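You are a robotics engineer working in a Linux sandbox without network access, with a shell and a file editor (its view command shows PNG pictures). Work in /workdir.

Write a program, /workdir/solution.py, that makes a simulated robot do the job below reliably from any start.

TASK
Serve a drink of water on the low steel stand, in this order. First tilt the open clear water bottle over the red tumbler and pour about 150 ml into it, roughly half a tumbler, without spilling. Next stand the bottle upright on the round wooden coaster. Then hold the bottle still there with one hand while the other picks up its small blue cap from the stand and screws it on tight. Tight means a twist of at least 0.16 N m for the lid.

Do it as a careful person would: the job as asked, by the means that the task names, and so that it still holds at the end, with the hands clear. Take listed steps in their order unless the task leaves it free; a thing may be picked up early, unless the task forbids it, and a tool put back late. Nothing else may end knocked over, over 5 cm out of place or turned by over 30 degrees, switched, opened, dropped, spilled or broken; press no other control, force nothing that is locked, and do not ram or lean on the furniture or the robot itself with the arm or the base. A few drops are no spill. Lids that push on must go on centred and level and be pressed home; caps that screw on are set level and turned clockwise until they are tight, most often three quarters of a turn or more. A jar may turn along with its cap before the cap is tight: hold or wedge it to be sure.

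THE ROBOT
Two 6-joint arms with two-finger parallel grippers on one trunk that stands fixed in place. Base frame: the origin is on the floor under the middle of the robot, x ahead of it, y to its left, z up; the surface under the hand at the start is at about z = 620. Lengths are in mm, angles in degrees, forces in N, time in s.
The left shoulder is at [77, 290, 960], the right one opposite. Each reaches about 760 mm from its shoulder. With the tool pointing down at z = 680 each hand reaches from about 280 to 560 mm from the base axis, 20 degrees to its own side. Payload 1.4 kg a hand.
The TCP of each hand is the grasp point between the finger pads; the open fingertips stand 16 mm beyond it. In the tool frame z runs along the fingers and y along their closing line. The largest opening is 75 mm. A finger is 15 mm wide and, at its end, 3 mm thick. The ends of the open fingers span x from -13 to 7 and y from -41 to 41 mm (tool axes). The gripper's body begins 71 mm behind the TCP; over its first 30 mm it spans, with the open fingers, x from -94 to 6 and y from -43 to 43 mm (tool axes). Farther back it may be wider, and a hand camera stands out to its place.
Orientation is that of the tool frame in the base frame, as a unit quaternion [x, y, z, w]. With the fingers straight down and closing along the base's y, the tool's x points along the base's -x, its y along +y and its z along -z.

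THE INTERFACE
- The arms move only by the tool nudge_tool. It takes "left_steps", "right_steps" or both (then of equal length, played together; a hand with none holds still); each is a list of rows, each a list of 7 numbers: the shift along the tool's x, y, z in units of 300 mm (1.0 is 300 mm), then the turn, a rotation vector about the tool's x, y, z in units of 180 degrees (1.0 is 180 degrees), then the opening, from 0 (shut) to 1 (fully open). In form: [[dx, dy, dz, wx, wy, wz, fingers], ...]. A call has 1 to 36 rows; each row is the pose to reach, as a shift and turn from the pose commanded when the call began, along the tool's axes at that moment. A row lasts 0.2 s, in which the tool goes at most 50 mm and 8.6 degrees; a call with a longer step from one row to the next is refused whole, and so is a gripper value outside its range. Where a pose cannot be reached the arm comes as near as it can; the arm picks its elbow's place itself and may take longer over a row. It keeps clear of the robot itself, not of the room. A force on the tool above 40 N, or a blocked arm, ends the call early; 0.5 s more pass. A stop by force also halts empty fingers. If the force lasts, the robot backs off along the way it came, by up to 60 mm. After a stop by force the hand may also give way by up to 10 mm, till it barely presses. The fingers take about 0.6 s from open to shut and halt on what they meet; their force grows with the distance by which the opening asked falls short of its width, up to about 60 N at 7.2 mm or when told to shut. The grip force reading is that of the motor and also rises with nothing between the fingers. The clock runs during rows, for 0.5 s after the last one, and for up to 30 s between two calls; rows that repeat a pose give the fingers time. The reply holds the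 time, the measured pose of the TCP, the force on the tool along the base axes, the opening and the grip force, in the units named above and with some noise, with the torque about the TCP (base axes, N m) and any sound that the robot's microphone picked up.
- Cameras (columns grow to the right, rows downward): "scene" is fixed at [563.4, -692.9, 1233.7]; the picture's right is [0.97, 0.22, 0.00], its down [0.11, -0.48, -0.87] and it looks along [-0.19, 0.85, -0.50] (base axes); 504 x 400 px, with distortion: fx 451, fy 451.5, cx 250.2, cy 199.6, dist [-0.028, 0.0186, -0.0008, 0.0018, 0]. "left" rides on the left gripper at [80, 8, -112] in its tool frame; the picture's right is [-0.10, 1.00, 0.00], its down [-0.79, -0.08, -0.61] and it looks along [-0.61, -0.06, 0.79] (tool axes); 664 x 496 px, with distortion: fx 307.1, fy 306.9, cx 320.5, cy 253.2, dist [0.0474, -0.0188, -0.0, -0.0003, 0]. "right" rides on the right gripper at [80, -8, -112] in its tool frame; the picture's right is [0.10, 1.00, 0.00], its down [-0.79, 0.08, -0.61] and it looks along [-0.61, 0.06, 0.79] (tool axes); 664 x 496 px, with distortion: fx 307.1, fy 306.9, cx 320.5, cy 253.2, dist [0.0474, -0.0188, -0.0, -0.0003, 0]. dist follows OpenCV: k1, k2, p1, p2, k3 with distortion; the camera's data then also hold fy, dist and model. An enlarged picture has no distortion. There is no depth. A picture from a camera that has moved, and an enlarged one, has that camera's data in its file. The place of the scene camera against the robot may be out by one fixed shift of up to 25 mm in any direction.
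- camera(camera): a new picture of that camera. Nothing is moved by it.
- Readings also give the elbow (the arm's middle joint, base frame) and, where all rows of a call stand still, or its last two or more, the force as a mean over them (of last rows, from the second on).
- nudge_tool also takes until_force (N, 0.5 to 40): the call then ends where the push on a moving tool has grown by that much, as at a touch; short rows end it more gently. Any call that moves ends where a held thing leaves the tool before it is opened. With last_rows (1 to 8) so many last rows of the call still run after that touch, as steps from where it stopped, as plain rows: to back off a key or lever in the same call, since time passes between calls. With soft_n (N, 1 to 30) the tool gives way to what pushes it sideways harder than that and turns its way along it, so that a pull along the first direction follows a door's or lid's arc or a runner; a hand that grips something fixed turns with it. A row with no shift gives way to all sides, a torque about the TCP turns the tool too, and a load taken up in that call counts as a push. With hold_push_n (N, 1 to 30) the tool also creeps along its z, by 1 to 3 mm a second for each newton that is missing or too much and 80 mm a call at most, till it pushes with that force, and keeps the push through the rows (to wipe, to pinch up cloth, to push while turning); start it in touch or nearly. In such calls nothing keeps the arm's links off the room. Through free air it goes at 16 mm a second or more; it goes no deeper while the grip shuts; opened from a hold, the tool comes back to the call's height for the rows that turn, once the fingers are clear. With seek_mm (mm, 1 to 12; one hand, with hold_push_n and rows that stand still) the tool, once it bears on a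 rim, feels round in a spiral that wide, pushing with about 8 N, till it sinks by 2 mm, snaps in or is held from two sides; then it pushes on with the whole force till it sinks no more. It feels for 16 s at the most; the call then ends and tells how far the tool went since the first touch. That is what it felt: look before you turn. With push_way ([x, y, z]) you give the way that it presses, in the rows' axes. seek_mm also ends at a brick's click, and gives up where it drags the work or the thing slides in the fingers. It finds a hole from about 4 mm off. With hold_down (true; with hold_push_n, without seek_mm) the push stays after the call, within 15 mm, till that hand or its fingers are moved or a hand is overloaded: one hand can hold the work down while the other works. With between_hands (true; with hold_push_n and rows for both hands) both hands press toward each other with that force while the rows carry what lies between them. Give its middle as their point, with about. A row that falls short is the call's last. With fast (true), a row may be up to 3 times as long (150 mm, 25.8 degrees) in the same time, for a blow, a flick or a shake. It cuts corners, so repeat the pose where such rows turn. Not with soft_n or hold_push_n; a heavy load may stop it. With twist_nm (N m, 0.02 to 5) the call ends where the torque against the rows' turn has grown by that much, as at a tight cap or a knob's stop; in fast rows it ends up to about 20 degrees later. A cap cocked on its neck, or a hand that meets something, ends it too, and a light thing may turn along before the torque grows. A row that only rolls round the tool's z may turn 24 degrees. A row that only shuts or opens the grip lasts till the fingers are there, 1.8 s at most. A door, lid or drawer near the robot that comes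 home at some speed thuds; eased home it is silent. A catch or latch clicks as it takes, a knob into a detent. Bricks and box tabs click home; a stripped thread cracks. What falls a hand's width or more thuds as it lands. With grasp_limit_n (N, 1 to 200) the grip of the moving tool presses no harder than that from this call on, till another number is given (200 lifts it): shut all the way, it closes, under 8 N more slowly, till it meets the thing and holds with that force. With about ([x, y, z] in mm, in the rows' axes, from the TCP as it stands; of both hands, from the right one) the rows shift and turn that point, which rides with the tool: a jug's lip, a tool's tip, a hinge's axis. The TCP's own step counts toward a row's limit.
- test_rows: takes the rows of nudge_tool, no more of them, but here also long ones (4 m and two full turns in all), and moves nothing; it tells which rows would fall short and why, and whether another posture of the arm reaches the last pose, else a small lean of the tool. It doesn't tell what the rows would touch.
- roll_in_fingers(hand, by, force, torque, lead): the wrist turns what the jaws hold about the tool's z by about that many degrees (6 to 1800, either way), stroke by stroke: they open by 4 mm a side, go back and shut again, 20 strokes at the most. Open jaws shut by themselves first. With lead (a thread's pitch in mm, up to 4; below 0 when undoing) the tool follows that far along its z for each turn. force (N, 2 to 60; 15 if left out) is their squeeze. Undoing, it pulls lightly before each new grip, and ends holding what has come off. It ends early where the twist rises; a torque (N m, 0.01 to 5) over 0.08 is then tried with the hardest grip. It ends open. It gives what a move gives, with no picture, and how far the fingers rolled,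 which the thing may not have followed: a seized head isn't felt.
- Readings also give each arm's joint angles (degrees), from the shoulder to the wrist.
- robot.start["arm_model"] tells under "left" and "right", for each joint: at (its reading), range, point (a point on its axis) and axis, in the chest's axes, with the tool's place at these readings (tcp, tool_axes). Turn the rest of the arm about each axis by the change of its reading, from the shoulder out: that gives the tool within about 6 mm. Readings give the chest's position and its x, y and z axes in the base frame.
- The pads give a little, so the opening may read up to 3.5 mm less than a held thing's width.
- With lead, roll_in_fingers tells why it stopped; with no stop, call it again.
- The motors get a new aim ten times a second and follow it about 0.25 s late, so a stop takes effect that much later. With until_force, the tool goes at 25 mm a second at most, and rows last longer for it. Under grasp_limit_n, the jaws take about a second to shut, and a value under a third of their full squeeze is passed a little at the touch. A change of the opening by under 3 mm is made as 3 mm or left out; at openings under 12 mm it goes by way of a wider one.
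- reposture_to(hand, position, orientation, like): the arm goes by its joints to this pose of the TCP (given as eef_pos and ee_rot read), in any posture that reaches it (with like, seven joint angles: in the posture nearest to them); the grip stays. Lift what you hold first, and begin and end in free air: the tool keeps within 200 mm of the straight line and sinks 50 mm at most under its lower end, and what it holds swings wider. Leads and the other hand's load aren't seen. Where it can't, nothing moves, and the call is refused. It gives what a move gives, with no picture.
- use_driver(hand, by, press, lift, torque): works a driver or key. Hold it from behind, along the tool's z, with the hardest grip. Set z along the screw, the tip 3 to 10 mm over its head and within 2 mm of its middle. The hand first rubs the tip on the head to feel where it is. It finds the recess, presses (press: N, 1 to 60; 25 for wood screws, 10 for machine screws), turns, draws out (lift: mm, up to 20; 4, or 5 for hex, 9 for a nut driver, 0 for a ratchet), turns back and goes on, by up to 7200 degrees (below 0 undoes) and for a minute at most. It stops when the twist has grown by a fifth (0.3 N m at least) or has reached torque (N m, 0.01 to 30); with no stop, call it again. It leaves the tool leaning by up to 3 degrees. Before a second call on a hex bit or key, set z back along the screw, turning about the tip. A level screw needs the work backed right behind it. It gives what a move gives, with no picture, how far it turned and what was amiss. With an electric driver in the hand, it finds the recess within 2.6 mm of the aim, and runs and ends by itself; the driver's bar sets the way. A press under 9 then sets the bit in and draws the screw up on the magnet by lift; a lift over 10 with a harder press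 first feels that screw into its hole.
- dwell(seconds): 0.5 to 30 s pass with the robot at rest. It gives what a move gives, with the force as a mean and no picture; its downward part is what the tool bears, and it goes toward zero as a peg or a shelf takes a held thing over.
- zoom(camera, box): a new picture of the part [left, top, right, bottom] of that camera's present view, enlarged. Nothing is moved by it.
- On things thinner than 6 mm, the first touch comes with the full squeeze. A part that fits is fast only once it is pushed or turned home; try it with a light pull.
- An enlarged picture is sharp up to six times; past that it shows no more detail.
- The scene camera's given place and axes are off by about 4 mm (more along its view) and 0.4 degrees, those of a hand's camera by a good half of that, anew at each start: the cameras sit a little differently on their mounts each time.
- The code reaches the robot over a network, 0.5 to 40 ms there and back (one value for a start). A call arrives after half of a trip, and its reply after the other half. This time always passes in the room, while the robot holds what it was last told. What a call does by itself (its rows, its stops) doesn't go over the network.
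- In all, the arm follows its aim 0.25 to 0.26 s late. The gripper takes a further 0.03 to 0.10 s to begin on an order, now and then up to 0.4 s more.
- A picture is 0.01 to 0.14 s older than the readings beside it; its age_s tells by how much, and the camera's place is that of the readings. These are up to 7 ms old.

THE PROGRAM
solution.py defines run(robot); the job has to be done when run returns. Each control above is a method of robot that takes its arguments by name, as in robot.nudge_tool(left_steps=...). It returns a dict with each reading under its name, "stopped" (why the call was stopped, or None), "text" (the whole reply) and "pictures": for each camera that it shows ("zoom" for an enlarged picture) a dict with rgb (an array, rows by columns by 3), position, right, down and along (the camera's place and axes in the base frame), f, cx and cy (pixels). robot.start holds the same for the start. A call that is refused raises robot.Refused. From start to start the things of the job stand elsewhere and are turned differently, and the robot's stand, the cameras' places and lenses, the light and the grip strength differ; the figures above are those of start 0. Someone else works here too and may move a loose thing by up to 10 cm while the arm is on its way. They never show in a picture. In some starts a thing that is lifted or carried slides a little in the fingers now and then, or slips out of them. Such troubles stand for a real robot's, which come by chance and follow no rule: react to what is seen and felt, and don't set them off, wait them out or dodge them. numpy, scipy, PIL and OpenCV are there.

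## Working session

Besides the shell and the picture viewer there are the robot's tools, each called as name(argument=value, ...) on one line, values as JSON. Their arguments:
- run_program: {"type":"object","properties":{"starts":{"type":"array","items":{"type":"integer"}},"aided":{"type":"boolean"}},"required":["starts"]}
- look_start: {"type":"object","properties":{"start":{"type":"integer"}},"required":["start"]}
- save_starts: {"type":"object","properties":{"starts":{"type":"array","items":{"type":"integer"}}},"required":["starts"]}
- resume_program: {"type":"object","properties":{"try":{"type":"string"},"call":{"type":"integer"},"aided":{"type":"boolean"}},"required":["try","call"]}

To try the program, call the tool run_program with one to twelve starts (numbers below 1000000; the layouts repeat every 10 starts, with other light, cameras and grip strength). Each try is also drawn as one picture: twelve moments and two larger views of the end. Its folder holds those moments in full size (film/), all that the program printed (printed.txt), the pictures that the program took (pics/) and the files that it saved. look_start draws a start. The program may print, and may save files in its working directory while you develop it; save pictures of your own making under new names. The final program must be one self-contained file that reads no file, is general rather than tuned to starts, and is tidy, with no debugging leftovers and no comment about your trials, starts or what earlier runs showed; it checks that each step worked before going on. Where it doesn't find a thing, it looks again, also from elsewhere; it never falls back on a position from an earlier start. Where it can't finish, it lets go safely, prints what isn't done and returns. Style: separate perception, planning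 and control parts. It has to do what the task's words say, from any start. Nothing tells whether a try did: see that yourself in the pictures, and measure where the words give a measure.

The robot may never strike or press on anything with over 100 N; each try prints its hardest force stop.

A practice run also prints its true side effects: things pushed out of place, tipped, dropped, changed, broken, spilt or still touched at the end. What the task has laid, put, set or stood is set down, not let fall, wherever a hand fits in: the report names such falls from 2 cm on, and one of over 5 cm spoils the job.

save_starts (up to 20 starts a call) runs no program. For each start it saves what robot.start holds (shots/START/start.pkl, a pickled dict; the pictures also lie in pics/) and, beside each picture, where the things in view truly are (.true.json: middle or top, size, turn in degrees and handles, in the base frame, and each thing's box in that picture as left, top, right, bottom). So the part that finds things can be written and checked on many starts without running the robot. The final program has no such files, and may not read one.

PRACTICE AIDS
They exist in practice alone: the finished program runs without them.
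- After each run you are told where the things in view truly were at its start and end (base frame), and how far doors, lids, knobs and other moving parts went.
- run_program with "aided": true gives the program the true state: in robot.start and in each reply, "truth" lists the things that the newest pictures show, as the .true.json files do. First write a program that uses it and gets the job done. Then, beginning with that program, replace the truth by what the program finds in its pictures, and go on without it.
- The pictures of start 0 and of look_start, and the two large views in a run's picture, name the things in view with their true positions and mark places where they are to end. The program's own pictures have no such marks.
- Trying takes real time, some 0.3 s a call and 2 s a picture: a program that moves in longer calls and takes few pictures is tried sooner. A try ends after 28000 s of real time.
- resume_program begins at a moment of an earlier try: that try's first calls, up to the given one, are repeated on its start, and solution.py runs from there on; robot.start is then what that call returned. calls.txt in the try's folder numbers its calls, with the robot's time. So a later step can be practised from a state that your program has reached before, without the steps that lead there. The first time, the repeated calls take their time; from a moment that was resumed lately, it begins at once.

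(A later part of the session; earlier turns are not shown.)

```bash
cd /workdir && cat src/b_perception.py
```

```text
# ======================================================================================
# Perception
# ======================================================================================

# Every thing is round, and is known by coloured parts made of circles (radius, height). A part's
# outline is its whole "hull", the near half of a "ring", its two "sides", the near "lower" or "upper"
# edge of a band, or a "far" rim. Its colour is sure at inset mm inside, and drops by at least contrast.
Part = namedtuple("Part", "kind colour circles inset contrast")
SHAPES = {
    "tumbler": [Part("lower", "red", [(27.8, -0.5)], 3.0, 0.1),
                Part("far", "red", [(35.4, TUMBLER_HEIGHT)], 3.0, 0.1),
                Part("sides", "red", [(26.6, 12.0), (32.6, 105.0)], 4.0, 0.06)],
    "coaster": [Part("hull", "wood", [(47.6, 0.0), (47.7, 4.5)], 7.0, 0.06)],
    "cap": [Part("hull", "blue", [(15.75, 0.3), (15.5, 11.2), (14.5, 12.8)], 2.4, 0.08)],
    "bottle": [Part("ring", "blue", [(15.2, 196.2), (15.3, 199.9)], 1.2, 0.05),
               Part("lower", "blue", [(32.3, 62.2)], 1.2, 0.05),
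               Part("upper", "blue", [(32.2, 111.1)], 1.2, 0.05)],
}
# The stronger and the weaker channel of a colour, and the contrasts at which it begins and is sure.
COLOURS = {"blue": (2, 1, 0.035, 0.125), "red": (0, 1, 0.08, 0.23), "wood": (1, 2, 0.06, 0.14)}
# Enlarged pictures that show a thing well: the height on its axis and half the size of each.
CLOSE_UPS = {"tumbler": [(57, 75)], "coaster": [(2, 55)], "cap": [(6, 25)], "bottle": [(85, 45), (200, 25)]}


class View:
    """A picture from a hand's camera."""

    BORDER = 220

    def __init__(self, picture, side, tool_reading):
        self.side = side
        self.image = cv2.GaussianBlur(picture["rgb"].astype(np.float32), (0, 0), 0.6)
        self.size = np.array(self.image.shape[1::-1])
        self.focal = np.array([picture["f"], picture.get("fy", picture["f"])], float)
        self.centre = np.array([picture["cx"], picture["cy"]]) - 0.5
        self.distortion = picture.get("dist", np.zeros(5))
        axes = Rotation.from_matrix(np.transpose([picture["right"], picture["down"], picture["along"]]))
        self.mount = invert(tool_reading) @ frame(picture["position"], axes.as_rotvec(degrees=True))
        self.contrast, self.likeness = {}, {}
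        for colour, (strong, weak, _, _) in COLOURS.items():
            a, b = self.image[..., strong], self.image[..., weak]
            self.contrast[colour] = (a - b) / (a + b + 16)
        for colour, (_, _, begins, sure) in COLOURS.items():
            level = self.contrast[colour] - (colour == "red") * np.maximum(self.contrast["wood"], 0)
            level = level - np.median(level[::8, ::8]).clip(-0.08, 0.08)
            self.likeness[colour] = np.pad(np.clip((level - begins) / (sure - begins), 0, 1), self.BORDER)

    def project(self, pose, points):
        """Pixels of points of a thing that has this pose in the camera's frame."""
        x, y, z = np.moveaxis(transform(pose, points), -1, 0)
        x, y = x / np.maximum(z, 1), y / np.maximum(z, 1)
        r2 = np.minimum(x * x + y * y, 3)
        k1, k2, p1, p2, k3 = self.distortion
        gain = 1 + r2 * (k1 + r2 * (k2 + r2 * k3))
        return self.centre + self.focal * np.stack([x * gain + 2 * p1 * x * y + p2 * (r2 + 2 * x * x),
                                                    y * gain + 2 * p2 * x * y + p1 * (r2 + 2 * y * y)], -1)

    def scale(self, pose, height):
        """Pixels to the mm at this height on a thing's axis."""
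        return self.focal[0] / max(50, transform(pose, [(0, 0, height)])[0, 2])

    def shows(self, pose, part, spare=0):
        middle = [(0, 0, np.mean(part.circles, 0)[1])]
        pixel = self.project(pose, middle)[0]
        return transform(pose, middle)[0, 2] > 50 and np.all((pixel > -spare) & (pixel < self.size + spare))

    @staticmethod
    def sample(layer, pixels):
        """A layer's values at a table of pixels; NaN outside the picture."""
        pixels = pixels.astype(np.float32)
        return cv2.remap(layer, pixels[..., 0], pixels[..., 1], cv2.INTER_LINEAR,
                         borderMode=cv2.BORDER_CONSTANT, borderValue=[np.nan] * 4)


def outline(view, pose, part, count):
    """Points on a part's outline: in the thing's frame, as pixels, and their outward normals."""
    eye = origin(invert(pose))
    radius, height = part.circles[0]
    near_half = np.degrees(np.arccos(min(1, radius / length(eye[:2]))))
    if part.kind in ("hull", "ring"):
        corners = np.vstack([circle(r, z, bearing(eye) + np.arange(0, 360, 5)) for r, z in part.circles])
        flat = view.project(pose, corners)
        hull = cv2.convexHull(flat.astype(np.float32), returnPoints=False)[:, 0]
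        hull = np.append(hull, hull[0])
        way = np.append(0, np.cumsum(length(np.diff(flat[hull], axis=0)) + 1e-9))
        at = (np.arange(count) + 0.5) / count * way[-1]
        points = np.stack([np.interp(at, way, corners[hull, k]) for k in range(3)], -1)
        onward = corners[hull[np.searchsorted(way, at)]]
        outside = 2 * points - corners.mean(0)
        if part.kind == "ring":
            near = points[:, :2] @ unit(eye[:2]) > -7
            points, onward, outside = points[near], onward[near], outside[near]
    elif part.kind == "sides":
        radii, heights = np.linspace(*part.circles, count // 4).T
        points = np.vstack([circle(radii, heights, bearing(eye) + k * near_half) for k in (-1, 1)])
        onward, outside = points * (1.002, 1.002, 1) + (0, 0, 1), points * (1.1, 1.1, 1)
    else:
        middle, half = (180, 80) if part.kind == "far" else (0, 0.93 * near_half)
        angles = bearing(eye) + middle + np.linspace(-half, half, count // 2)
        points, onward = circle(radius, height, angles), circle(radius, height, angles + 0.5)
        outside = points + (0, 0, -1 if part.kind == "lower" else 1)
    pixels = view.project(pose, points)
    normals = unit((view.project(pose, onward) - pixels)[:, ::-1] * (1, -1))
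    return points, pixels, normals * np.sign((normals * (view.project(pose, outside) - pixels)).sum(1))[:, None]


def match(view, pose, parts, reach):
    """Slide the outline of a thing's parts over the picture, up to about reach mm.

    Gives a score up to 1 and, for each part found, a point of the thing and the pixel it lies at.
    """
    scale = view.scale(pose, parts[-1].circles[0][1])
    window = int(np.clip(reach * scale, 10, 100))
    side = 2 * window + 1
    responses, middles = [], []
    for part in parts:
        points, pixels, normals = outline(view, pose, part, 32)
        part_scale = view.scale(pose, part.circles[0][1])
        inside, outside = part.inset * part_scale, 2 + max(part.inset, 2.5) * part_scale
        likeness = view.likeness[part.colour]
        corners = np.rint([pixels - inside * normals, pixels + outside * normals]) + view.BORDER - window
        usable = np.all((corners >= 0) & (corners < np.array(likeness.shape[::-1]) - side), axis=(0, 2))
        response = np.zeros((side, side), np.float32)
        for (x, y), (u, v) in zip(*corners[:, usable].astype(int)):
            response += likeness[y:y + side, x:x + side] * (1 - likeness[v:v + side, u:u + side])
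        responses.append(response / max(len(points), 1))
        middles.append(points.mean(0))
    play = int(np.ceil(7 * scale)) if len(parts) > 1 else 0
    kernel = np.ones((2 * play + 1, 2 * play + 1), np.uint8)
    total = np.mean([cv2.dilate(response, kernel) + 0.1 * response for response in responses], 0) / 1.1
    best = np.array(cv2.minMaxLoc(total)[3])
    low, high = np.maximum(best - play, 0), best + play + 1
    marks = []
    for response, middle in zip(responses, middles):
        _, peak, _, where = cv2.minMaxLoc(response[low[1]:high[1], low[0]:high[0]])
        if peak > 0.2:
            marks.append((middle, view.project(pose, [middle])[0] + low + where - window))
    return (float(total.max()) if marks else 0.0), marks


def find_edges(view, pose, part, reach):
    """Where the part's colour ends, within reach pixels of its outline.

    Gives the points that have such an edge, its pixels and normals, and their share of the outline.
    """
    points, pixels, normals = outline(view, pose, part, 48)
    steps = np.arange(-reach - 2, reach + 2.01, 0.5)
    rays = pixels[:, None] + steps[:, None] * normals[:, None]
    along = (normals[:, ::-1] * (-1, 1))[:, None]
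    profile = np.mean([view.sample(view.contrast[part.colour], rays + k * along) for k in (-1, 0, 1)], 0)
    wide = np.nan_to_num(profile[:, :-6] - profile[:, 6:])
    fine = np.nan_to_num(profile[:, 2:-4] - profile[:, 4:-2])
    steps, rows = steps[3:-3], np.arange(len(points))
    best = np.argmax((fine * np.exp(-0.5 * (steps / (1.2 * reach)) ** 2))[:, 1:-1], 1) + 1
    before, peak, after = (fine[rows, best + k] for k in (-1, 0, 1))
    offset = steps[best] + 0.5 * np.clip(0.5 * (before - after) / np.minimum(before - 2 * peak + after, -1e-6), -1, 1)
    sharp = (np.maximum(wide[rows, best], 2 * peak) > part.contrast) & (peak >= before) & (peak >= after)
    return points[sharp], (pixels + offset[:, None] * normals)[sharp], normals[sharp], sharp.mean()


class Scene:
    """One Gaussian estimate of where the things are and of how far each hand is off its reading.

    A hand has a shift (base axes) and a turn (tool axes). A thing has a shift and a lean from its
    anchor, a pose in the base frame or, while it is carried, in the frame of the hand that holds it.
    """

    HAND_SPREAD = np.array([5.0, 5.0, 5.0, 3.0, 3.0, 3.0])
    STANDING = np.array([40.0, 40.0, 0.2, 0.1, 0.1])
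    IN_FINGERS = np.array([2.0, 2.0, 4.0, 2.5, 2.5])

    def __init__(self, hands):
        self.hands = hands
        self.slot = {side: np.arange(6) + 6 * i for i, side in enumerate(SIDES)}
        self.slot.update({name: np.arange(5) + 12 + 5 * i for i, name in enumerate(THINGS)})
        self.mean = np.zeros(32)
        self.cov = np.diag(np.concatenate([self.HAND_SPREAD] * 2 + [self.STANDING] * 4) ** 2)
        self.anchor, self.holder = {}, {}
        self.last_joints = {side: hand.joints for side, hand in hands.items()}

    def tool(self, side):
        """The hand's true pose."""
        error = self.mean[self.slot[side]]
        return frame(error[:3]) @ self.hands[side].pose @ frame((0, 0, 0), error[3:])

    def reading(self, side, pose):
        """What the motors read when the hand truly has this pose."""
        error = self.mean[self.slot[side]]
        return frame(-error[:3]) @ pose @ frame((0, 0, 0), -error[3:])

    def local(self, name):
        """A thing's pose in the hand that carries it, or else in the base frame."""
        offset = self.mean[self.slot[name]]
        return self.anchor[name] @ frame(offset[:3], (*offset[3:], 0))

    def pose(self, name):
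        return self.tool(self.holder[name]) @ self.local(name) if name in self.holder else self.local(name)

    def foot(self, name):
        return origin(self.pose(name))

    def camera(self, view):
        return self.tool(view.side) @ view.mount

    def in_view(self, view, name):
        return invert(self.camera(view)) @ self.pose(name)

    def standing(self):
        return [name for name in self.anchor if name not in self.holder]

    def carried(self, side):
        return next((name for name, holder in self.holder.items() if holder == side), None)

    def put(self, name, anchor, spread=STANDING, holder=None):
        """Begin a thing's estimate anew."""
        slot = self.slot[name]
        self.anchor[name] = anchor
        self.holder.pop(name, None)
        if holder:
            self.holder[name] = holder
        self.mean[slot] = self.cov[slot, :] = self.cov[:, slot] = 0
        self.loosen(name, spread)

    def save(self):
        return self.mean.copy(), self.cov.copy(), dict(self.anchor)

    def restore(self, saved):
        self.mean, self.cov, self.anchor = saved

    def attach(self, name, side):
        """From now on the thing rides in this hand, its x axis the way the hand came."""
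        tool = self.tool(side)
        upright = shift(*self.foot(name)) @ spin(2, bearing(tool[:3, 2]))
        self.put(name, invert(tool) @ upright, self.IN_FINGERS, side)

    def stand(self, name, height, doubt):
        """From now on the thing stands at this height, within about doubt mm of where it is."""
        self.put(name, shift(*self.foot(name)[:2], height), (doubt, doubt, *self.STANDING[2:]))

    @contextmanager
    def without(self, name):
        """For planning what comes after this thing has been taken or put away."""
        anchor, holder = self.anchor, self.holder
        self.anchor, self.holder = ({key: value for key, value in table.items() if key != name}
                                    for table in (anchor, holder))
        try:
            yield
        finally:
            self.anchor, self.holder = anchor, holder

    def loosen(self, name, spread):
        self.cov[self.slot[name], self.slot[name]] += np.square(spread)

    def allow_for_motion(self):
        """A hand's error changes with its posture: the farther it has gone, the less is known."""
        for side, hand in self.hands.items():
            moved = length(hand.joints - self.last_joints[side])
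            self.last_joints[side] = hand.joints
            kept, slot = np.exp(-moved / 200), self.slot[side][:3]
            self.mean[slot] *= kept
            self.cov[slot, :] *= kept
            self.cov[:, slot] *= kept
            offset = self.HAND_SPREAD[:3] * np.sqrt(1 - kept ** 2) + 0.2
            self.loosen(side, np.append(offset, [0.08 + min(0.015 * moved, 1.2)] * 3))

    def linearise(self, misfit, names):
        """A misfit's value and its derivatives by the estimate of these hands and things."""
        value = misfit()
        slopes = np.zeros((len(value), len(self.mean)))
        names = set(names) | {self.holder[name] for name in names if name in self.holder}
        for i in np.concatenate([self.slot[name] for name in names]):
            self.mean[i] += 0.01
            slopes[:, i] = (misfit() - value) / 0.01
            self.mean[i] -= 0.01
        return value, slopes

    def surprise(self, misfit, names):
        """By how many standard deviations a sighting is off what is expected."""
        value, slopes = self.linearise(misfit, names)
        return np.sqrt(value @ np.linalg.solve(slopes @ self.cov @ slopes.T + np.eye(len(value)), value))

    def fuse(self, misfit, names, prior=None, robust=False):
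        """Fit the estimate to a sighting, starting from a prior (mean and covariance)."""
        mean, cov = prior or (self.mean.copy(), self.cov)
        known = np.linalg.inv(cov)
        for _ in range(3):
            value, slopes = self.linearise(misfit, names)
            weighted = slopes.T * (0.3 / (1 + value ** 2) if robust else 1)
            self.cov = np.linalg.inv(known + weighted @ slopes)
            self.mean -= self.cov @ (weighted @ value + known @ (self.mean - mean))


class Eyes:
    """Takes pictures with the hands' cameras and keeps the scene up to date."""

    PLAUSIBLE = 0.2     # the score that confirms a thing where it is expected
    CONVINCING = {"tumbler": 0.6, "coaster": 0.75, "cap": 0.8, "bottle": 0.5}   # and anywhere else

    def __init__(self, robot, scene):
        self.robot, self.scene = robot, scene

    def picture(self, side):
        return View(self.robot.camera(camera=side)["pictures"][side], side, self.scene.hands[side].pose)

    def close_up(self, view, place, height, half):
        """An enlarged picture round a point on the axis of a place, where there is one to be had."""
        pose = invert(self.scene.camera(view)) @ place
        pixel = view.project(pose, [(0, 0, height)])[0]
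        extent = view.size / view.size[1] * max(half * view.scale(pose, height), view.size[1] / 12)
        if extent[1] > 0.4 * view.size[1] or np.any((pixel < 0) | (pixel > view.size)):
            return None
        pixel = np.clip(pixel, extent, view.size - extent)
        box = [int(edge) for edge in (*(pixel - extent), *(pixel + extent))]
        picture = self.robot.zoom(camera=view.side, box=box)["pictures"]["zoom"]
        return View(picture, view.side, self.scene.hands[view.side].pose)

    def look(self, side, closely=(), names=THINGS, anywhere=()):
        """Look once for these things, for some closely or all over the stand; gives the names of those seen."""
        scene = self.scene
        scene.allow_for_motion()
        if scene.carried(side):
            scene.loosen(scene.carried(side), scene.IN_FINGERS)
        view = self.picture(side)
        return {name for name in names if self.locate(view, name, name in closely, name in anywhere)}

    def look_at_neck(self, side):
        """Measure the carried cap and the bottle's neck against each other, in one enlarged picture."""
        scene = self.scene
        scene.allow_for_motion()
        scene.loosen("cap", scene.IN_FINGERS / 2)
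        scene.loosen("bottle", (2, 2, 1, 0.2, 0.2))
        view = self.close_up(self.picture(side), scene.pose("cap"), -10, 42)
        return view and all([self.confirm(view, name) and self.refine([view], name, (3, 1.5, 0.7)) > 0.3
                             for name in ("cap", "bottle")])

    def locate(self, view, name, closely, anywhere):
        """Fit a thing where it is expected or, failing that, wherever it is found."""
        scene = self.scene
        for find, least in ((self.confirm, 0.15), (partial(self.search, anywhere=anywhere), 0.3)):
            before = scene.save()
            views = find(view, name)
            if views and closely:
                views += filter(None, [self.close_up(view, scene.pose(name), *aim) for aim in CLOSE_UPS[name]])
            if views and self.refine(views, name) >= least:
                if name not in scene.holder:
                    doubt = 0.3 + 0.005 * length(origin(scene.in_view(view, name)))
                    scene.loosen(name, (doubt, doubt, 0, 0, 0))
                return True
            scene.restore(before)
        return False

    def mark_misfit(self, view, name, marks):
        points, pixels = map(np.array, zip(*marks))
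        noise = 1 + 2.5 * view.scale(self.scene.in_view(view, name), points[0, 2])
        return lambda: (view.project(self.scene.in_view(view, name), points) - pixels).ravel() / noise

    def confirm(self, view, name):
        """Find a thing near where it is thought to be; gives the pictures that show it."""
        scene = self.scene
        if name not in scene.anchor:
            return []
        pose = scene.in_view(view, name)
        parts = [part for part in SHAPES[name] if view.shows(pose, part)]
        score, marks = match(view, pose, parts, 40) if parts else (0, [])
        if score < self.PLAUSIBLE:
            return []
        misfit, involved = self.mark_misfit(view, name, marks), (view.side, name)
        if scene.surprise(misfit, involved) > 4:
            if name not in scene.holder or score < 0.35:
                return []
            scene.loosen(name, 4 * scene.IN_FINGERS)
        scene.fuse(misfit, involved)
        return [view]

    def search(self, view, name, anywhere):
        """Find a standing thing round its old place, or anywhere on the stand."""
        scene = self.scene
        if name in scene.holder or not (anywhere or name in scene.anchor):
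            return []
        height = TABLE if anywhere else scene.foot(name)[2]
        places = shift(*grid(np.arange(330, 850, 55), np.arange(-350, 450, 55), [height]))
        if not anywhere:
            places = places[length(origin(places) - scene.foot(name)) < 150]
        score, place, marks = self.best_place(view, name, places)
        if name == "bottle" and anywhere and score > self.PLAUSIBLE:
            view = self.close_up(view, place, 120, 140) or view
            score, place, marks = self.best_place(view, name, places)
        if score < self.CONVINCING[name]:
            return []
        scene.put(name, place)
        scene.fuse(self.mark_misfit(view, name, marks), (view.side, name))
        return [view]

    def best_place(self, view, name, places):
        to_camera = invert(self.scene.camera(view))
        places = [place for place in places if view.shows(to_camera @ place, SHAPES[name][-1], 30)]
        rough = sorted((self.slide(view, name, place) for place in places), key=lambda found: -found[0])
        better = [self.slide(view, name, place) for score, place, _ in rough[:6] if score > self.PLAUSIBLE]
        better = [found for found in better if not self.behind_bottle(view, name, found[1])]
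        return max(better, key=lambda found: found[0], default=(0, None, None))

    def slide(self, view, name, place):
        """Match a thing round a place on the stand; gives the score, the better place and the marks."""
        to_camera = invert(self.scene.camera(view))
        score, marks = match(view, to_camera @ place, SHAPES[name], 35)
        if marks:
            points, pixels = map(np.array, zip(*marks))
            here, ahead, aside = view.project(to_camera @ shift([0, 1, 0], [0, 0, 1]) @ place, points).reshape(3, -1)
            step = np.linalg.lstsq(np.transpose([ahead - here, aside - here]), pixels.ravel() - here, rcond=None)[0]
            place = shift(*np.clip(step, -80, 80)) @ place
        return score, place, marks

    def behind_bottle(self, view, name, place):
        """Whether what looks like the cap at this place may be the blue of the bottle."""
        if name != "cap" or "bottle" not in self.scene.anchor:
            return False
        eye = origin(self.scene.camera(view))
        axis = transform(self.scene.pose("bottle"), circle(0, np.linspace(50, 205, 12), 0))
        return length(np.cross(axis - eye, unit(origin(place) - eye))).min() < 38

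    def refine(self, views, name, reaches=(12, 6, 2.5, 1.2)):
        """Fit a thing's outline to the edges in these pictures; gives the share of it that fitted."""
        scene = self.scene
        prior = scene.mean.copy(), scene.cov

        def misfit():
            pose = scene.in_view(views[0], name)
            return np.concatenate([((view.project(pose, points) - pixels) * normals).sum(1)
                                   for view, points, pixels, normals in edges])

        for reach in reaches:
            pose, edges, shares = scene.in_view(views[0], name), [], []
            for view, part in product(views, SHAPES[name]):
                if view.shows(pose, part, 20):
                    pixel_reach = max(1.5, reach * max(0.7, view.scale(pose, part.circles[0][1])))
                    points, pixels, normals, share = find_edges(view, pose, part, pixel_reach)
                    shares.append(share)
                    if len(points) >= 5:
                        edges.append((view, points, pixels, normals / max(0.5, 0.25 * pixel_reach)))
            if not edges:
                return 0.0
            scene.fuse(misfit, (views[0].side, name), prior, robust=True)
        return np.mean(shares)
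```

```bash
cd /workdir && cat src/c_gauge.py src/d_planning.py
```

```text
class Gauge:
    """Reads the water in the tumbler through its wall, against a picture of it empty."""

    HEIGHTS = np.arange(6.0, 104.0, 0.25)
    SECTORS = 10

    def __init__(self, eyes, side):
        self.eyes, self.side = eyes, side
        self.view = eyes.picture(side)
        self.empty = self.wall()

    @staticmethod
    def inner_radius(height):
        return np.interp(height, (6.5, TUMBLER_HEIGHT), (26.5, 33.6))

    @classmethod
    def volume(cls, level):
        """Millilitres in the tumbler up to this height over the stand."""
        low, high = cls.inner_radius(6.5), cls.inner_radius(level)
        return np.pi / 3 * (level - 6.5) * (low * low + low * high + high * high) / 1000

    def wall(self):
        """The near wall unrolled: log brightness by height, sector, and red or green."""
        scene = self.eyes.scene
        view = self.eyes.close_up(self.view, scene.pose("tumbler"), 57, 70) or self.eyes.picture(self.side)
        pose = scene.in_view(view, "tumbler")
        angles = bearing(origin(invert(pose))) + np.linspace(-62, 62, 14 * self.SECTORS)
        heights = self.HEIGHTS[:, None]
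        wall = view.sample(view.image, view.project(pose, circle(self.inner_radius(heights), heights, angles)))
        wall = np.log(np.nan_to_num(wall[..., :2]) + 8).reshape(len(heights), self.SECTORS, -1, 2).mean(2)
        return wall - np.median(wall, axis=(0, 1))

    def read(self):
        """Whether any water shows, and the millilitres if its level is clear (else None)."""
        wall = self.wall()
        bottom = self.HEIGHTS < 26
        wet = np.abs(wall - self.empty)[bottom, :, 0].mean() > 0.03
        slopes = [np.gradient(cv2.GaussianBlur(w, (1, 0), 0, sigmaY=1.5), axis=0) for w in (wall, self.empty)]
        noise = np.median(np.abs(slopes[0]), axis=(0, 1)) + 1e-5
        now, before = (cv2.GaussianBlur(np.square(s / noise).sum(-1), (1, 0), 0, sigmaY=3) for s in slopes)
        line = np.sort(np.log((now + 6) / (before + 6)), axis=1)[:, 1:-2].mean(1)
        line[bottom] = 0
        best = np.argmax(line)
        rival = line[np.abs(self.HEIGHTS - self.HEIGHTS[best]) > 4].max()
        clear = wet and line[best] > 0.5 and line[best] > rival + 0.2
        return wet, (self.volume(self.HEIGHTS[best]) if clear else None)


# ======================================================================================
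# Planning
# ======================================================================================

CARRY_HEIGHT = TABLE + 60       # of the bottle's foot, over the stand's raised rim
STROKE = 50.0                   # one turn of the wrist on the cap
AZIMUTHS = np.arange(-150.0, 151.0, 7.5)


def bottle_grip(pitch, height):
    """The tool round the bottle, in the bottle's frame (x is the way the hand comes)."""
    return shift(x=-3, z=height) @ aimed(pitch)


def cap_grip(pitch):
    """The tool round the cap with its fingertips on the stand, in the cap's frame."""
    return shift(x=-4, z=16) @ aimed(pitch)


def pouring(tumbler, direction, twist, tilt):
    """The bottle tilted toward direction, its lip coming over the tumbler's middle before any water can."""
    t = np.radians(tilt)
    lip = np.maximum(TABLE + TUMBLER_HEIGHT + 32, CARRY_HEIGHT - 2 + BOTTLE_HEIGHT * np.cos(t) + 20 * np.sin(t))
    short = np.interp(tilt, (0, 40), (95, 0))
    return (shift(tumbler[0], tumbler[1], lip) @ spin(2, direction) @ shift(x=-short) @ spin(1, tilt)
            @ shift(x=-12, z=-BOTTLE_HEIGHT) @ spin(2, twist))


def kept_in_bottle(tilt):
    """The millilitres that stay below the lip at this tilt."""
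    heights = np.arange(2.5, BOTTLE_HEIGHT)
    radii = np.interp(heights, (135, 190), (31.5, 11.0))
    surface = np.clip(((BOTTLE_HEIGHT - heights) / np.tan(np.radians(np.asarray(tilt)[..., None])) - 9) / radii, -1, 1)
    return (radii ** 2 * (np.pi - np.arccos(surface) + surface * np.sqrt(1 - surface ** 2))).sum(-1) / 1000


def tilt_that_keeps(millilitres):
    tilts = np.arange(100.0, 40.0, -0.5)
    return float(np.interp(millilitres, kept_in_bottle(tilts), tilts))


class Planner:
    """Chooses poses and routes by their slack: the room left to things, the stand and the arms' limits."""

    AMPLE = 30.0
    RIM = TABLE + 43
    LINKS = 6
    # Spheres (x, y, z, radius) in the tool frame; a finger's y counts from its pad.
    FINGER = np.array([(-3, 3, 8, 8), (-8, 3, -15, 9), (-22, 2, -42, 12), (-55, 0, -58, 11)], float)
    GRIPPER = np.array([(x, y, z, 11) for x in (-85, -58, -30, -3) for y in (-34, 0, 34) for z in (-80, -96)]
                       + [(-44, 0, -120, 36), (-44, 0, -150, 36), (10, 0, -130, 10), (45, 0, -122, 10),
                          (82, 0, -116, 19)], float)
    # Upright cylinders (radius, height) that cover each thing.
    BULK = {"coaster": [(48, 5)], "tumbler": [(36, TUMBLER_HEIGHT)], "cap": [(16, 13)],
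            "bottle": [(32, 145), (25, 175), (17, BOTTLE_HEIGHT)]}
    SKIN = {"cap": circle(14, 2, np.arange(0, 360, 90)),
            "bottle": np.vstack([circle(r, z, np.arange(0, 360, 36)) for r, z in
                                 [(31, 2), (31, 45), (31, 90), (31, 135), (22, 165), (16, 195), (12, 211)]])}

    def __init__(self, scene):
        self.scene = scene
        self.places = [(445, 245, TABLE)]

    def note_places(self):
        """Wherever a thing has stood, the stand's top is free."""
        self.places += [self.scene.foot(name) for name in self.scene.standing()]

    def spheres(self, side, poses, width=None):
        """An arm at these true tool poses: sphere centres (fingers first), radii, and joint margins."""
        hand, carried = self.scene.hands[side], self.scene.carried(side)
        joints = hand.arm.inverse(self.scene.reading(side, poses))
        finger = self.FINGER + (0, (width or hand.width) / 2, 0, 0)
        parts = [finger, finger * (1, -1, 1, 1), self.GRIPPER]
        if carried:
            skin = transform(self.scene.local(carried), self.SKIN[carried])
            parts.append(np.column_stack([skin, np.full(len(skin), 2)]))
        parts = np.vstack(parts)
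        elbow, wrist, centre, _ = map(origin, hand.arm.links(joints))
        links = np.stack([elbow + k * (wrist - elbow) for k in np.linspace(0, 1, self.LINKS - 1)] + [centre], -2)
        centres = np.concatenate([transform(poses, parts[:, :3]), links], -2)
        return centres, np.append(parts[:, 3], [40] * self.LINKS), hand.arm.margin(joints)

    def occupied(self, side, poses=None):
        """The spheres of an arm where it is, or at all these poses, as rows of centre and radius."""
        centres, radii, _ = self.spheres(side, self.scene.tool(side)[None] if poses is None else poses)
        return np.column_stack([centres.reshape(-1, 3), np.tile(radii, len(centres))])

    @staticmethod
    def gap(points, spheres):
        """The distance from each point to the nearest of these spheres."""
        sizes = np.ceil(spheres[:, 3] / 14)
        gaps = [cKDTree(group[:, :3]).query(points, distance_upper_bound=170)[0] - group[:, 3].max()
                for group in (spheres[sizes == size] for size in np.unique(sizes))]
        return np.min(gaps, 0)

    def gap_to_thing(self, points, name):
        offset = points - self.scene.foot(name)
        out = length(offset[..., :2])
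        return np.min([np.maximum(out - r, offset[..., 2] - h) for r, h in self.BULK[name]], 0)

    def gaps_to_furniture(self, points):
        """To the top, to a raised rim that may lie anywhere beyond the things, and to a rack on the left."""
        x, y, z = np.moveaxis(points, -1, 0)
        front, left = np.min(self.places, 0)[0] - 55, np.max(self.places, 0)[1] + 45
        return z - TABLE, np.maximum(z - self.RIM, np.minimum(x - front, left - y)), np.maximum(375 - x, left + 55 - y)

    def slack(self, side, poses, touching=(), other=None, apart=5.0, width=None):
        """The room at each pose, in about mm, on each of several counts (last axis).

        The fingers may touch the things named. The other arm counts as the spheres given, or where it is.
        """
        centres, radii, margin = self.spheres(side, poses, width)
        fingers = 1000 * (np.arange(len(radii)) < 2 * len(self.FINGER))
        top, rim, rack = (gap - radii for gap in self.gaps_to_furniture(centres))
        if other is None:
            other = self.occupied(SIDES[1 - SIDES.index(side)])
        free = np.full_like(top, np.inf)
        counts = [2 * top + fingers * ("cap" in touching), 2 * rim, rack,
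                  self.gap(centres, other) - radii - apart if len(other) else free]
        counts += [self.gap_to_thing(centres, name) - radii + fingers * (name in touching)
                   if name in self.scene.standing() else free for name in THINGS]
        off_trunk = (centres[..., 0] - radii)[..., :-self.LINKS] - 130
        return np.stack([count.min(-1) for count in counts + [off_trunk]] + [2.5 * (margin - 2)], -1)

    def tightness(self, slack):
        """How far the room falls short of ample, on all counts together."""
        return length(np.maximum(self.AMPLE - slack, 0)) + 100 * (slack.min(-1) < 0)

    def choose(self, slack, dislike, what):
        """The index of the best option."""
        cost = self.tightness(slack) + dislike
        best = np.unravel_index(np.argmin(cost), cost.shape)
        if slack[best].min() < 0:
            raise Trouble(f"there is no room to {what}")
        return best

    def route(self, side, goal):
        """Tool poses to pass in straight moves, ending at the goal."""
        start = self.scene.tool(side)
        at_ends = self.slack(side, np.array([start, goal]))

        def judge(vias):
            stops = [start, *vias, goal]
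            legs = [length(origin(b) - origin(a)) + 2 * length(turn_between(a, b)) for a, b in zip(stops, stops[1:])]
            poses = np.vstack([blend(a, b, np.linspace(0, 1, 2 + int(leg / 20)))
                               for a, b, leg in zip(stops, stops[1:], legs)])
            slack = self.slack(side, poses)
            for end, slack_there in zip((start, goal), at_ends):
                near = length(origin(poses) - origin(end)) < 50
                slack[near] += np.maximum(10 - slack_there, 0)
            slack = slack.min(0)
            return self.tightness(slack), sum(legs), slack.min(), vias

        options = [judge([])]
        if options[0][0] > self.tightness(np.maximum(at_ends.min(0), 10)) + 2:
            offsets = [(0, 0, 0), (0, 0, 70), (0, 0, 150), (0, 0, 250), (-70, 0, 50), (-60, 0, 160),
                       (-30, 90 * self.scene.hands[side].arm.sign, 90), (70, 0, 80)]
            options += [judge([shift(*a) @ start, shift(*b) @ goal]) for a, b in product(offsets, repeat=2)]
            options += [judge([shift(*offset) @ blend(start, goal, [0.5])[0]])
                        for offset in product((-140, -70, 0, 70, 140), (-120, -60, 0, 60, 120), (0, 80, 180))]
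        _, _, least, vias = min(options, key=lambda option: 30 * option[0] + option[1])
        if least < 0:
            raise Trouble(f"the {side} hand has no free way")
        return [*vias, goal]

    def bottle_stages(self):
        """The left hand's poses on its way round the bottle, from the bottle's foot."""
        grip = bottle_grip(20, 107)
        stages = np.array([shift(x=-85, z=190) @ aimed(38), shift(x=-58, z=128) @ aimed(27), grip @ shift(z=-25), grip])
        foot = self.scene.foot("bottle")
        slack = self.slack("left", shift(*foot) @ spin(2, AZIMUTHS[:, None]) @ stages, ["bottle"]).min(-2)
        radial = bearing(foot - self.scene.hands["left"].arm.base)
        best = self.choose(slack, 0.03 * np.abs(AZIMUTHS - radial + 30), "grasp the bottle")
        return spin(2, AZIMUTHS[best]) @ stages

    def pour(self):
        """The direction to pour in, the bottle's twist from it, and the tool poses that this sweeps."""
        directions, twists = grid(np.arange(-180.0, 180.0, 10), np.arange(-90.0, 91.0, 10))
        bottle = pouring(self.scene.foot("tumbler"), directions[:, None], twists[:, None],
                         np.array([0.0, 20, 40, 55, 68, 80, 92]))
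        poses = bottle @ invert(self.scene.local("bottle"))
        slack = self.slack("left", poses, other=[]).min(-2)
        best = self.choose(slack, 0.03 * (np.abs(directions + 70) + np.abs(twists - 35)), "pour")
        return directions[best], twists[best], poses[best]

    def viewpoint(self, name, heights, elevations, left_poses):
        """A pose from which the right camera sees these heights over a thing, past the left arm."""
        foot = self.scene.foot(name)
        azimuths, distances, slopes = grid(np.arange(-30.0, 131.0, 10), (280, 330, 390, 460), elevations)
        eyes = shift(*foot) @ shift(z=heights[0]) @ spin(2, azimuths) @ spin(1, slopes) @ shift(x=-distances)
        poses = eyes @ aimed(25) @ shift(x=-80, z=112)
        left = self.occupied("left", left_poses)
        slack = self.slack("right", poses, other=np.vstack([left, self.occupied("left")]), apart=35)
        targets = foot + circle(0, np.array(heights, float), 0)
        to_eye = unit(origin(eyes)[:, None] - targets)
        sight = targets[:, None] + to_eye[:, :, None] * np.arange(50, 280, 15)[:, None]
        clear = self.gap(sight, self.occupied("left", left_poses[-2:]))
        for other in set(self.scene.standing()) - {name}:
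            clear = np.minimum(clear, self.gap_to_thing(sight, other))
        hidden = np.maximum(0, 20 - clear.min(-1)).sum(-1)
        dislike = hidden + 0.02 * distances + 0.3 * np.abs(slopes - elevations[0])
        return poses[self.choose(slack, dislike, f"watch the {name}")]

    def standing_on(self, place):
        """The azimuth at which the left hand sets the bottle down here, and a hold that leaves the neck free."""
        grips = np.array([bottle_grip(pitch, height) for pitch, height in [(12, 116), (16, 110), (20, 107)]])
        bottle = shift(*place) @ spin(2, AZIMUTHS)
        carrying = shift(z=CARRY_HEIGHT - place[2]) @ bottle @ invert(self.scene.local("bottle"))
        arriving = self.slack("left", carrying, other=[])
        holds = bottle[:, None, None] @ (shift(x=[0, -70]) @ grips[:, None])
        with self.scene.without("bottle"):
            slack = np.minimum(arriving[:, None], self.slack("left", holds, other=[]).min(-2))
            dislike = 0.05 * np.abs(AZIMUTHS[:, None] + 75) + (0, 2, 6)
            order = np.argsort(self.tightness(slack) + dislike, axis=None)
            on_neck = np.full(dislike.shape, 200.0)
            for i, j in zip(*np.unravel_index(order[:24], dislike.shape)):
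                left = self.occupied("left", holds[i, j, :1])
                on_neck[i, j] = min(self.tightness(self.screwing(place, cap_grip(pitch), left)).min() for pitch in (43, 52))
        i, j = self.choose(slack, dislike + on_neck, "set the bottle down")
        return AZIMUTHS[i], grips[j]

    def screwing(self, foot, grip, left=None):
        """The slack of a stroke on the bottle's neck with this grip on the cap, for each azimuth it begins at."""
        cap = spin(2, AZIMUTHS[:, None] - (0, 0, STROKE / 2, STROKE)) @ shift(z=BOTTLE_HEIGHT + np.array([25, -8, -8, -8]))
        with self.scene.without("cap"):
            return self.slack("right", shift(*foot) @ cap @ grip, ["bottle"], left, width=40).min(-2)

    def cap_stages(self):
        """The right hand's poses on its way down to the cap, at a pitch that also suits the screwing."""
        pitches = np.array([50.0, 55, 45, 60, 41, 37])
        stages = np.array([[shift(x=-50, z=110) @ aimed(pitch + 12), shift(z=32) @ cap_grip(pitch),
                            shift(z=12) @ cap_grip(pitch), cap_grip(pitch)] for pitch in pitches])
        poses = shift(*self.scene.foot("cap")) @ spin(2, AZIMUTHS[:, None, None]) @ stages
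        slack = self.slack("right", poses, ["cap"]).min(-2)
        on_neck = np.array([self.tightness(self.screwing(self.scene.foot("bottle"), cap_grip(pitch))).min() for pitch in pitches])
        radial = bearing(self.scene.foot("cap") - self.scene.hands["right"].arm.base)
        dislike = on_neck + 0.03 * np.abs(AZIMUTHS[:, None] - radial) + 0.5 * np.abs(pitches - 50)
        i, j = self.choose(slack, dislike, "pick up the cap")
        return spin(2, AZIMUTHS[i]) @ stages[j]

    def stroke_start(self):
        facing = bearing(self.scene.tool("left")[:3, 2]) + 140 + STROKE / 2
        slack = self.screwing(self.scene.foot("bottle"), invert(self.scene.local("cap")))
        return AZIMUTHS[self.choose(slack, 0.05 * np.abs(AZIMUTHS - facing), "screw the cap on")]
```

```bash
cd /workdir && cat src/e_control.py dev/hook.py dev/build.py
```

```text
# ======================================================================================
# Control
# ======================================================================================

class Stopped(Trouble):
    """A move ended early, or the arm did not follow it."""


class Hand:
    """One arm's readings, and what has to be added to a joint target so that the soft joints reach it."""

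    STIFFNESS = np.array([80.0, 80, 80, 10, 10, 10])    # N m to the radian

    def __init__(self, side, reply):
        self.side, self.arm = side, Arm(side)
        self.read(reply)
        self.command = self.joints
        self.bias = np.zeros(6)
        self.opening = 1.0
        self.lift, self.lift_at = 0.0, np.zeros(3)      # an upward force to exert at a point of the tool

    def read(self, reply):
        joints = np.array(reply[f"{self.side}_joint angles"], float)[[0, 1, 3, 4, 5, 6]]
        slopes = self.arm.jacobian(joints)[:3]
        off = np.array(reply[f"{self.side}_eef_pos"]) - origin(self.arm.forward(joints))
        self.joints = joints + slopes.T @ np.linalg.solve(slopes @ slopes.T + 4 * np.eye(3), off)
        self.pose = self.arm.forward(self.joints)
        self.width = reply[f"{self.side}_grip_width"]
        self.twist = reply[f"{self.side}_torque"][2]

    def friction(self, joints):
        """By how much each joint stops short of its command; the shoulder's grows with the reach."""
        elbow, _, centre, _ = (length(origin(link)[:2] - self.arm.base[:2]) for link in self.arm.links(joints))
        return np.array([0.2, np.clip(0.09 + 0.001 * (elbow + centre), 0.2, 0.75), 0.28, 0.2, 0.2, 0.2])

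    def sag(self, joints):
        if not self.lift:
            return np.zeros(6)
        slopes, force = self.arm.jacobian(joints), np.array([0, 0, self.lift])
        moment = np.cross(self.arm.forward(joints)[:3, :3] @ self.lift_at, force)
        return np.degrees((np.degrees(slopes[:3].T @ force) + slopes[3:].T @ moment) / 1000 / self.STIFFNESS)

    def commands_for(self, path):
        """Commands that lead the joints along a path, and how far the last one leads against friction."""
        band = self.friction(self.joints)
        lead = np.clip(self.command - self.joints - self.bias - self.sag(self.joints), -band, band)
        commands, previous = [], self.joints
        for joints in path:
            band = self.friction(joints)
            lead, previous = np.clip(lead + 4 * (joints - previous), -band, band), joints
            commands.append(joints + self.bias + lead + self.sag(joints))
        return commands, lead

    def learn(self, start, lead):
        """Update the bias from where a move in free air came to rest."""
        lag, band = self.command - self.joints - self.sag(self.joints), self.friction(self.joints)
        slid = (np.abs(self.joints - start) > 0.15) & (np.abs(lead) > 0.9 * band)
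        self.bias = np.where(slid, self.bias + 0.6 * (lag - lead - self.bias),
                             np.clip(self.bias, lag - 1.1 * band, lag + 1.1 * band))


class Motion:
    """Moves the hands to true poses."""

    ROWS, ROW_MM, ROW_DEGREES = 36, 45.0, 7.5

    def __init__(self, robot, scene, planner):
        self.robot, self.scene, self.planner, self.hands = robot, scene, planner, scene.hands

    def call(self, control, **arguments):
        reply = control(**arguments)
        for hand in self.hands.values():
            hand.read(reply)
        return reply

    def wait(self, seconds):
        self.call(self.robot.dwell, seconds=seconds)

    def send(self, side, commands, **options):
        """Play joint commands as rows, with more rows put in where a step is too long."""
        hand, steps = self.hands[side], []
        for start, end in zip([hand.command, *commands], commands):
            a, b = hand.arm.forward([start, end])
            count = 1 + int(max(length(origin(b) - origin(a)) / self.ROW_MM, length(turn_between(a, b)) / self.ROW_DEGREES))
            steps += list(np.linspace(start, end, count + 1)[1:])
        for batch in np.array_split(steps, -(-len(steps) // self.ROWS)):
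            poses = invert(hand.arm.forward(hand.command)) @ hand.arm.forward(batch)
            turns = Rotation.from_matrix(poses[:, :3, :3]).as_rotvec(degrees=True)
            rows = np.column_stack([origin(poses) / 300, turns / 180, np.full(len(batch), hand.opening)])
            reply = self.call(self.robot.nudge_tool, **{f"{side}_steps": rows.tolist()}, **options)
            hand.command = batch[-1]
            if reply["stopped"]:
                hand.command = hand.joints
                raise Stopped(f"the {side} arm was stopped: {reply['stopped']}")

    def follow(self, side, poses, in_contact=False):
        hand = self.hands[side]
        start = hand.joints
        path = hand.arm.inverse(self.scene.reading(side, np.array(poses)))
        if hand.arm.margin(path[-1]) < min(0, hand.arm.margin(start)):
            raise Trouble(f"a pose is out of the {side} arm's reach")
        commands, lead = hand.commands_for(path)
        self.send(side, commands)
        if in_contact:
            return
        if np.abs(hand.joints - path[-1]).max() > 4:
            self.resynchronise(side)
            raise Stopped(f"the {side} arm did not follow")
        hand.learn(start, lead)

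    def resynchronise(self, side):
        """Give the arm an absolute command to stay where it is."""
        hand = self.hands[side]
        hand.command, hand.bias = hand.joints + hand.sag(hand.joints), np.zeros(6)
        pose = hand.arm.forward(hand.command)
        self.call(self.robot.reposture_to, hand=side, position=origin(pose).tolist(),
                  orientation=Rotation.from_matrix(pose[:3, :3]).as_quat().tolist(),
                  like=np.insert(hand.command, 2, 0).tolist())

    def line(self, side, goal, step=25.0, turn=5.0, about=np.eye(4), in_contact=False):
        """A straight move of the tool, or of a frame that rides with it, at up to step mm and turn degrees a row."""
        start = self.scene.tool(side) @ about
        rows = max(length(origin(goal) - origin(start)) / step, length(turn_between(start, goal)) / turn)
        self.follow(side, blend(start, goal, eased(max(1, int(1.5 * rows + 0.6)))) @ invert(about), in_contact)

    def settle(self, side, goal, within=1.5, tries=3, about=np.eye(4), **pace):
        for _ in range(tries):
            self.line(side, goal, about=about, **pace)
            now = self.scene.tool(side) @ about
            if length(origin(now) - origin(goal)) < within and length(turn_between(now, goal)) < 1:
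                break

    def travel(self, side, goal):
        """Go to a pose round whatever is in the way."""
        step = 20 if self.scene.carried(side) == "bottle" else 35
        for pose in self.planner.route(side, goal):
            self.line(side, pose, step)

    def bear(self, side, lift, pose=None):
        """Change the upward force that a hand exerts, by degrees, while it aims at one pose."""
        hand = self.hands[side]
        pose = self.scene.tool(side) if pose is None else pose
        for hand.lift in np.linspace(hand.lift, lift, 2 + int(abs(lift - hand.lift) / 3))[1:]:
            self.follow(side, [pose], in_contact=True)

    def open(self, side, opening=1.0):
        hand = self.hands[side]
        hand.opening = opening
        self.send(side, [hand.command] * 3)

    def shut(self, side, force):
        """Gives the width at which the fingers halted."""
        hand = self.hands[side]
        hand.opening = 0.0
        self.send(side, [hand.command] * 6, grasp_limit_n=force)
        return hand.width


# ---- development hook ----
import traceback
np.set_printoptions(precision=1,suppress=True,linewidth=200)
_LOG=open('log.txt','w'); _J={}
def _f(x):
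    if isinstance(x,(float,np.floating)): return '%.2f'%x
    if isinstance(x,list): return '['+' '.join(map(_f,x))+']'
    return str(x)
def note(*a): print('%5.0f'%_J.get('t',0),*map(_f,a),file=_LOG,flush=True)
_NM={'water bottle':'bottle','tumbler':'tumbler','coaster':'coaster','lid':'cap'}
class _Spy:
    def __init__(s,r): s._r=r; s.start=r.start; s.Refused=r.Refused; _J['n']=0; _J['truth']={}
    def __getattr__(s,k):
        f=getattr(s._r,k)
        def g(**kw):
            r=f(**kw); _J['n']+=1; _J['t']=r.get('time_s',_J.get('t',0)); _J['truth'].update({_NM[t['name']]:t for t in r.get('truth',[]) if t['name'] in _NM})
            if r.get('stopped'): note('STOP',k,r['stopped'],'|',r['text'][:300].replace('\n',' '))
            elif k!='camera' and k!='zoom' and ('sound' in r['text'] or 'short' in r['text']): note('TEXT',[l for l in r['text'].split('\n') if 'sound' in l or 'short' in l])
            return r
        return g
def _wrap(cls,name,after):
    f=getattr(cls,name)
    def g(self,*a,**k):
        r=f(self,*a,**k); after(self,r,*a,**k); return r
    setattr(cls,name,g)
_H={'bottle':106.5,'tumbler':57.5,'coaster':2.2,'cap':6.3}
def _state(sc,names):
    out=[]
    for n in THINGS:
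        if n in names and n in sc.anchor:
            c=transform(sc.pose(n),[(0,0,_H[n])])[0]; t=_J['truth'].get(n)
            out.append(n[:3]+(str(np.rint(c-t['centre']).astype(int)) if t else str(np.rint(c).astype(int)))+('%s/%.0f'%(t['tilt'] if t else '',lean(sc.pose(n))) if n in sc.holder else ''))
    return ' '.join(out)
def _look(self,r,side,*a,**k): note('  look#%d'%_J['n'],side[0],_state(self.scene,r),'miss:'+','.join(n[:3] for n in k.get('names',THINGS) if n not in r),self.scene.mean[self.scene.slot[side]])
_wrap(Eyes,'look',_look)
_wrap(Eyes,'look_at_neck',lambda s,r,side: r or note('  NECK MISSED'))
_G='top rim rack arm coa tum bot cap trunk jt'.split()
_wrap(Planner,'choose',lambda s,b,slack,d,what: note('plan',what,[int(x) for x in b],','.join('%s%.0f'%(g,x) for g,x in zip(_G,slack[b]) if x<20)))
_wrap(Motion,'shut',lambda s,w,side,f: side=='left' and note('shut',side,w))
def run(robot):
    try: Job(_Spy(robot)).run(); note('END')
    except Exception as e: note(traceback.format_exc()); print('FAILED',repr(e))
import glob,sys
s=''.join(open(f).read() for f in sorted(glob.glob('/workdir/src/[a-z]_*.py'))).rstrip()+'\n'
open('/workdir/dev/sol.py','w').write(s)
if len(sys.argv)>1:
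    if sys.argv[1]!='clean': s+='\n'+open('/workdir/dev/'+sys.argv[1]+'.py').read()
    open('/workdir/solution.py','w').write(s)
```

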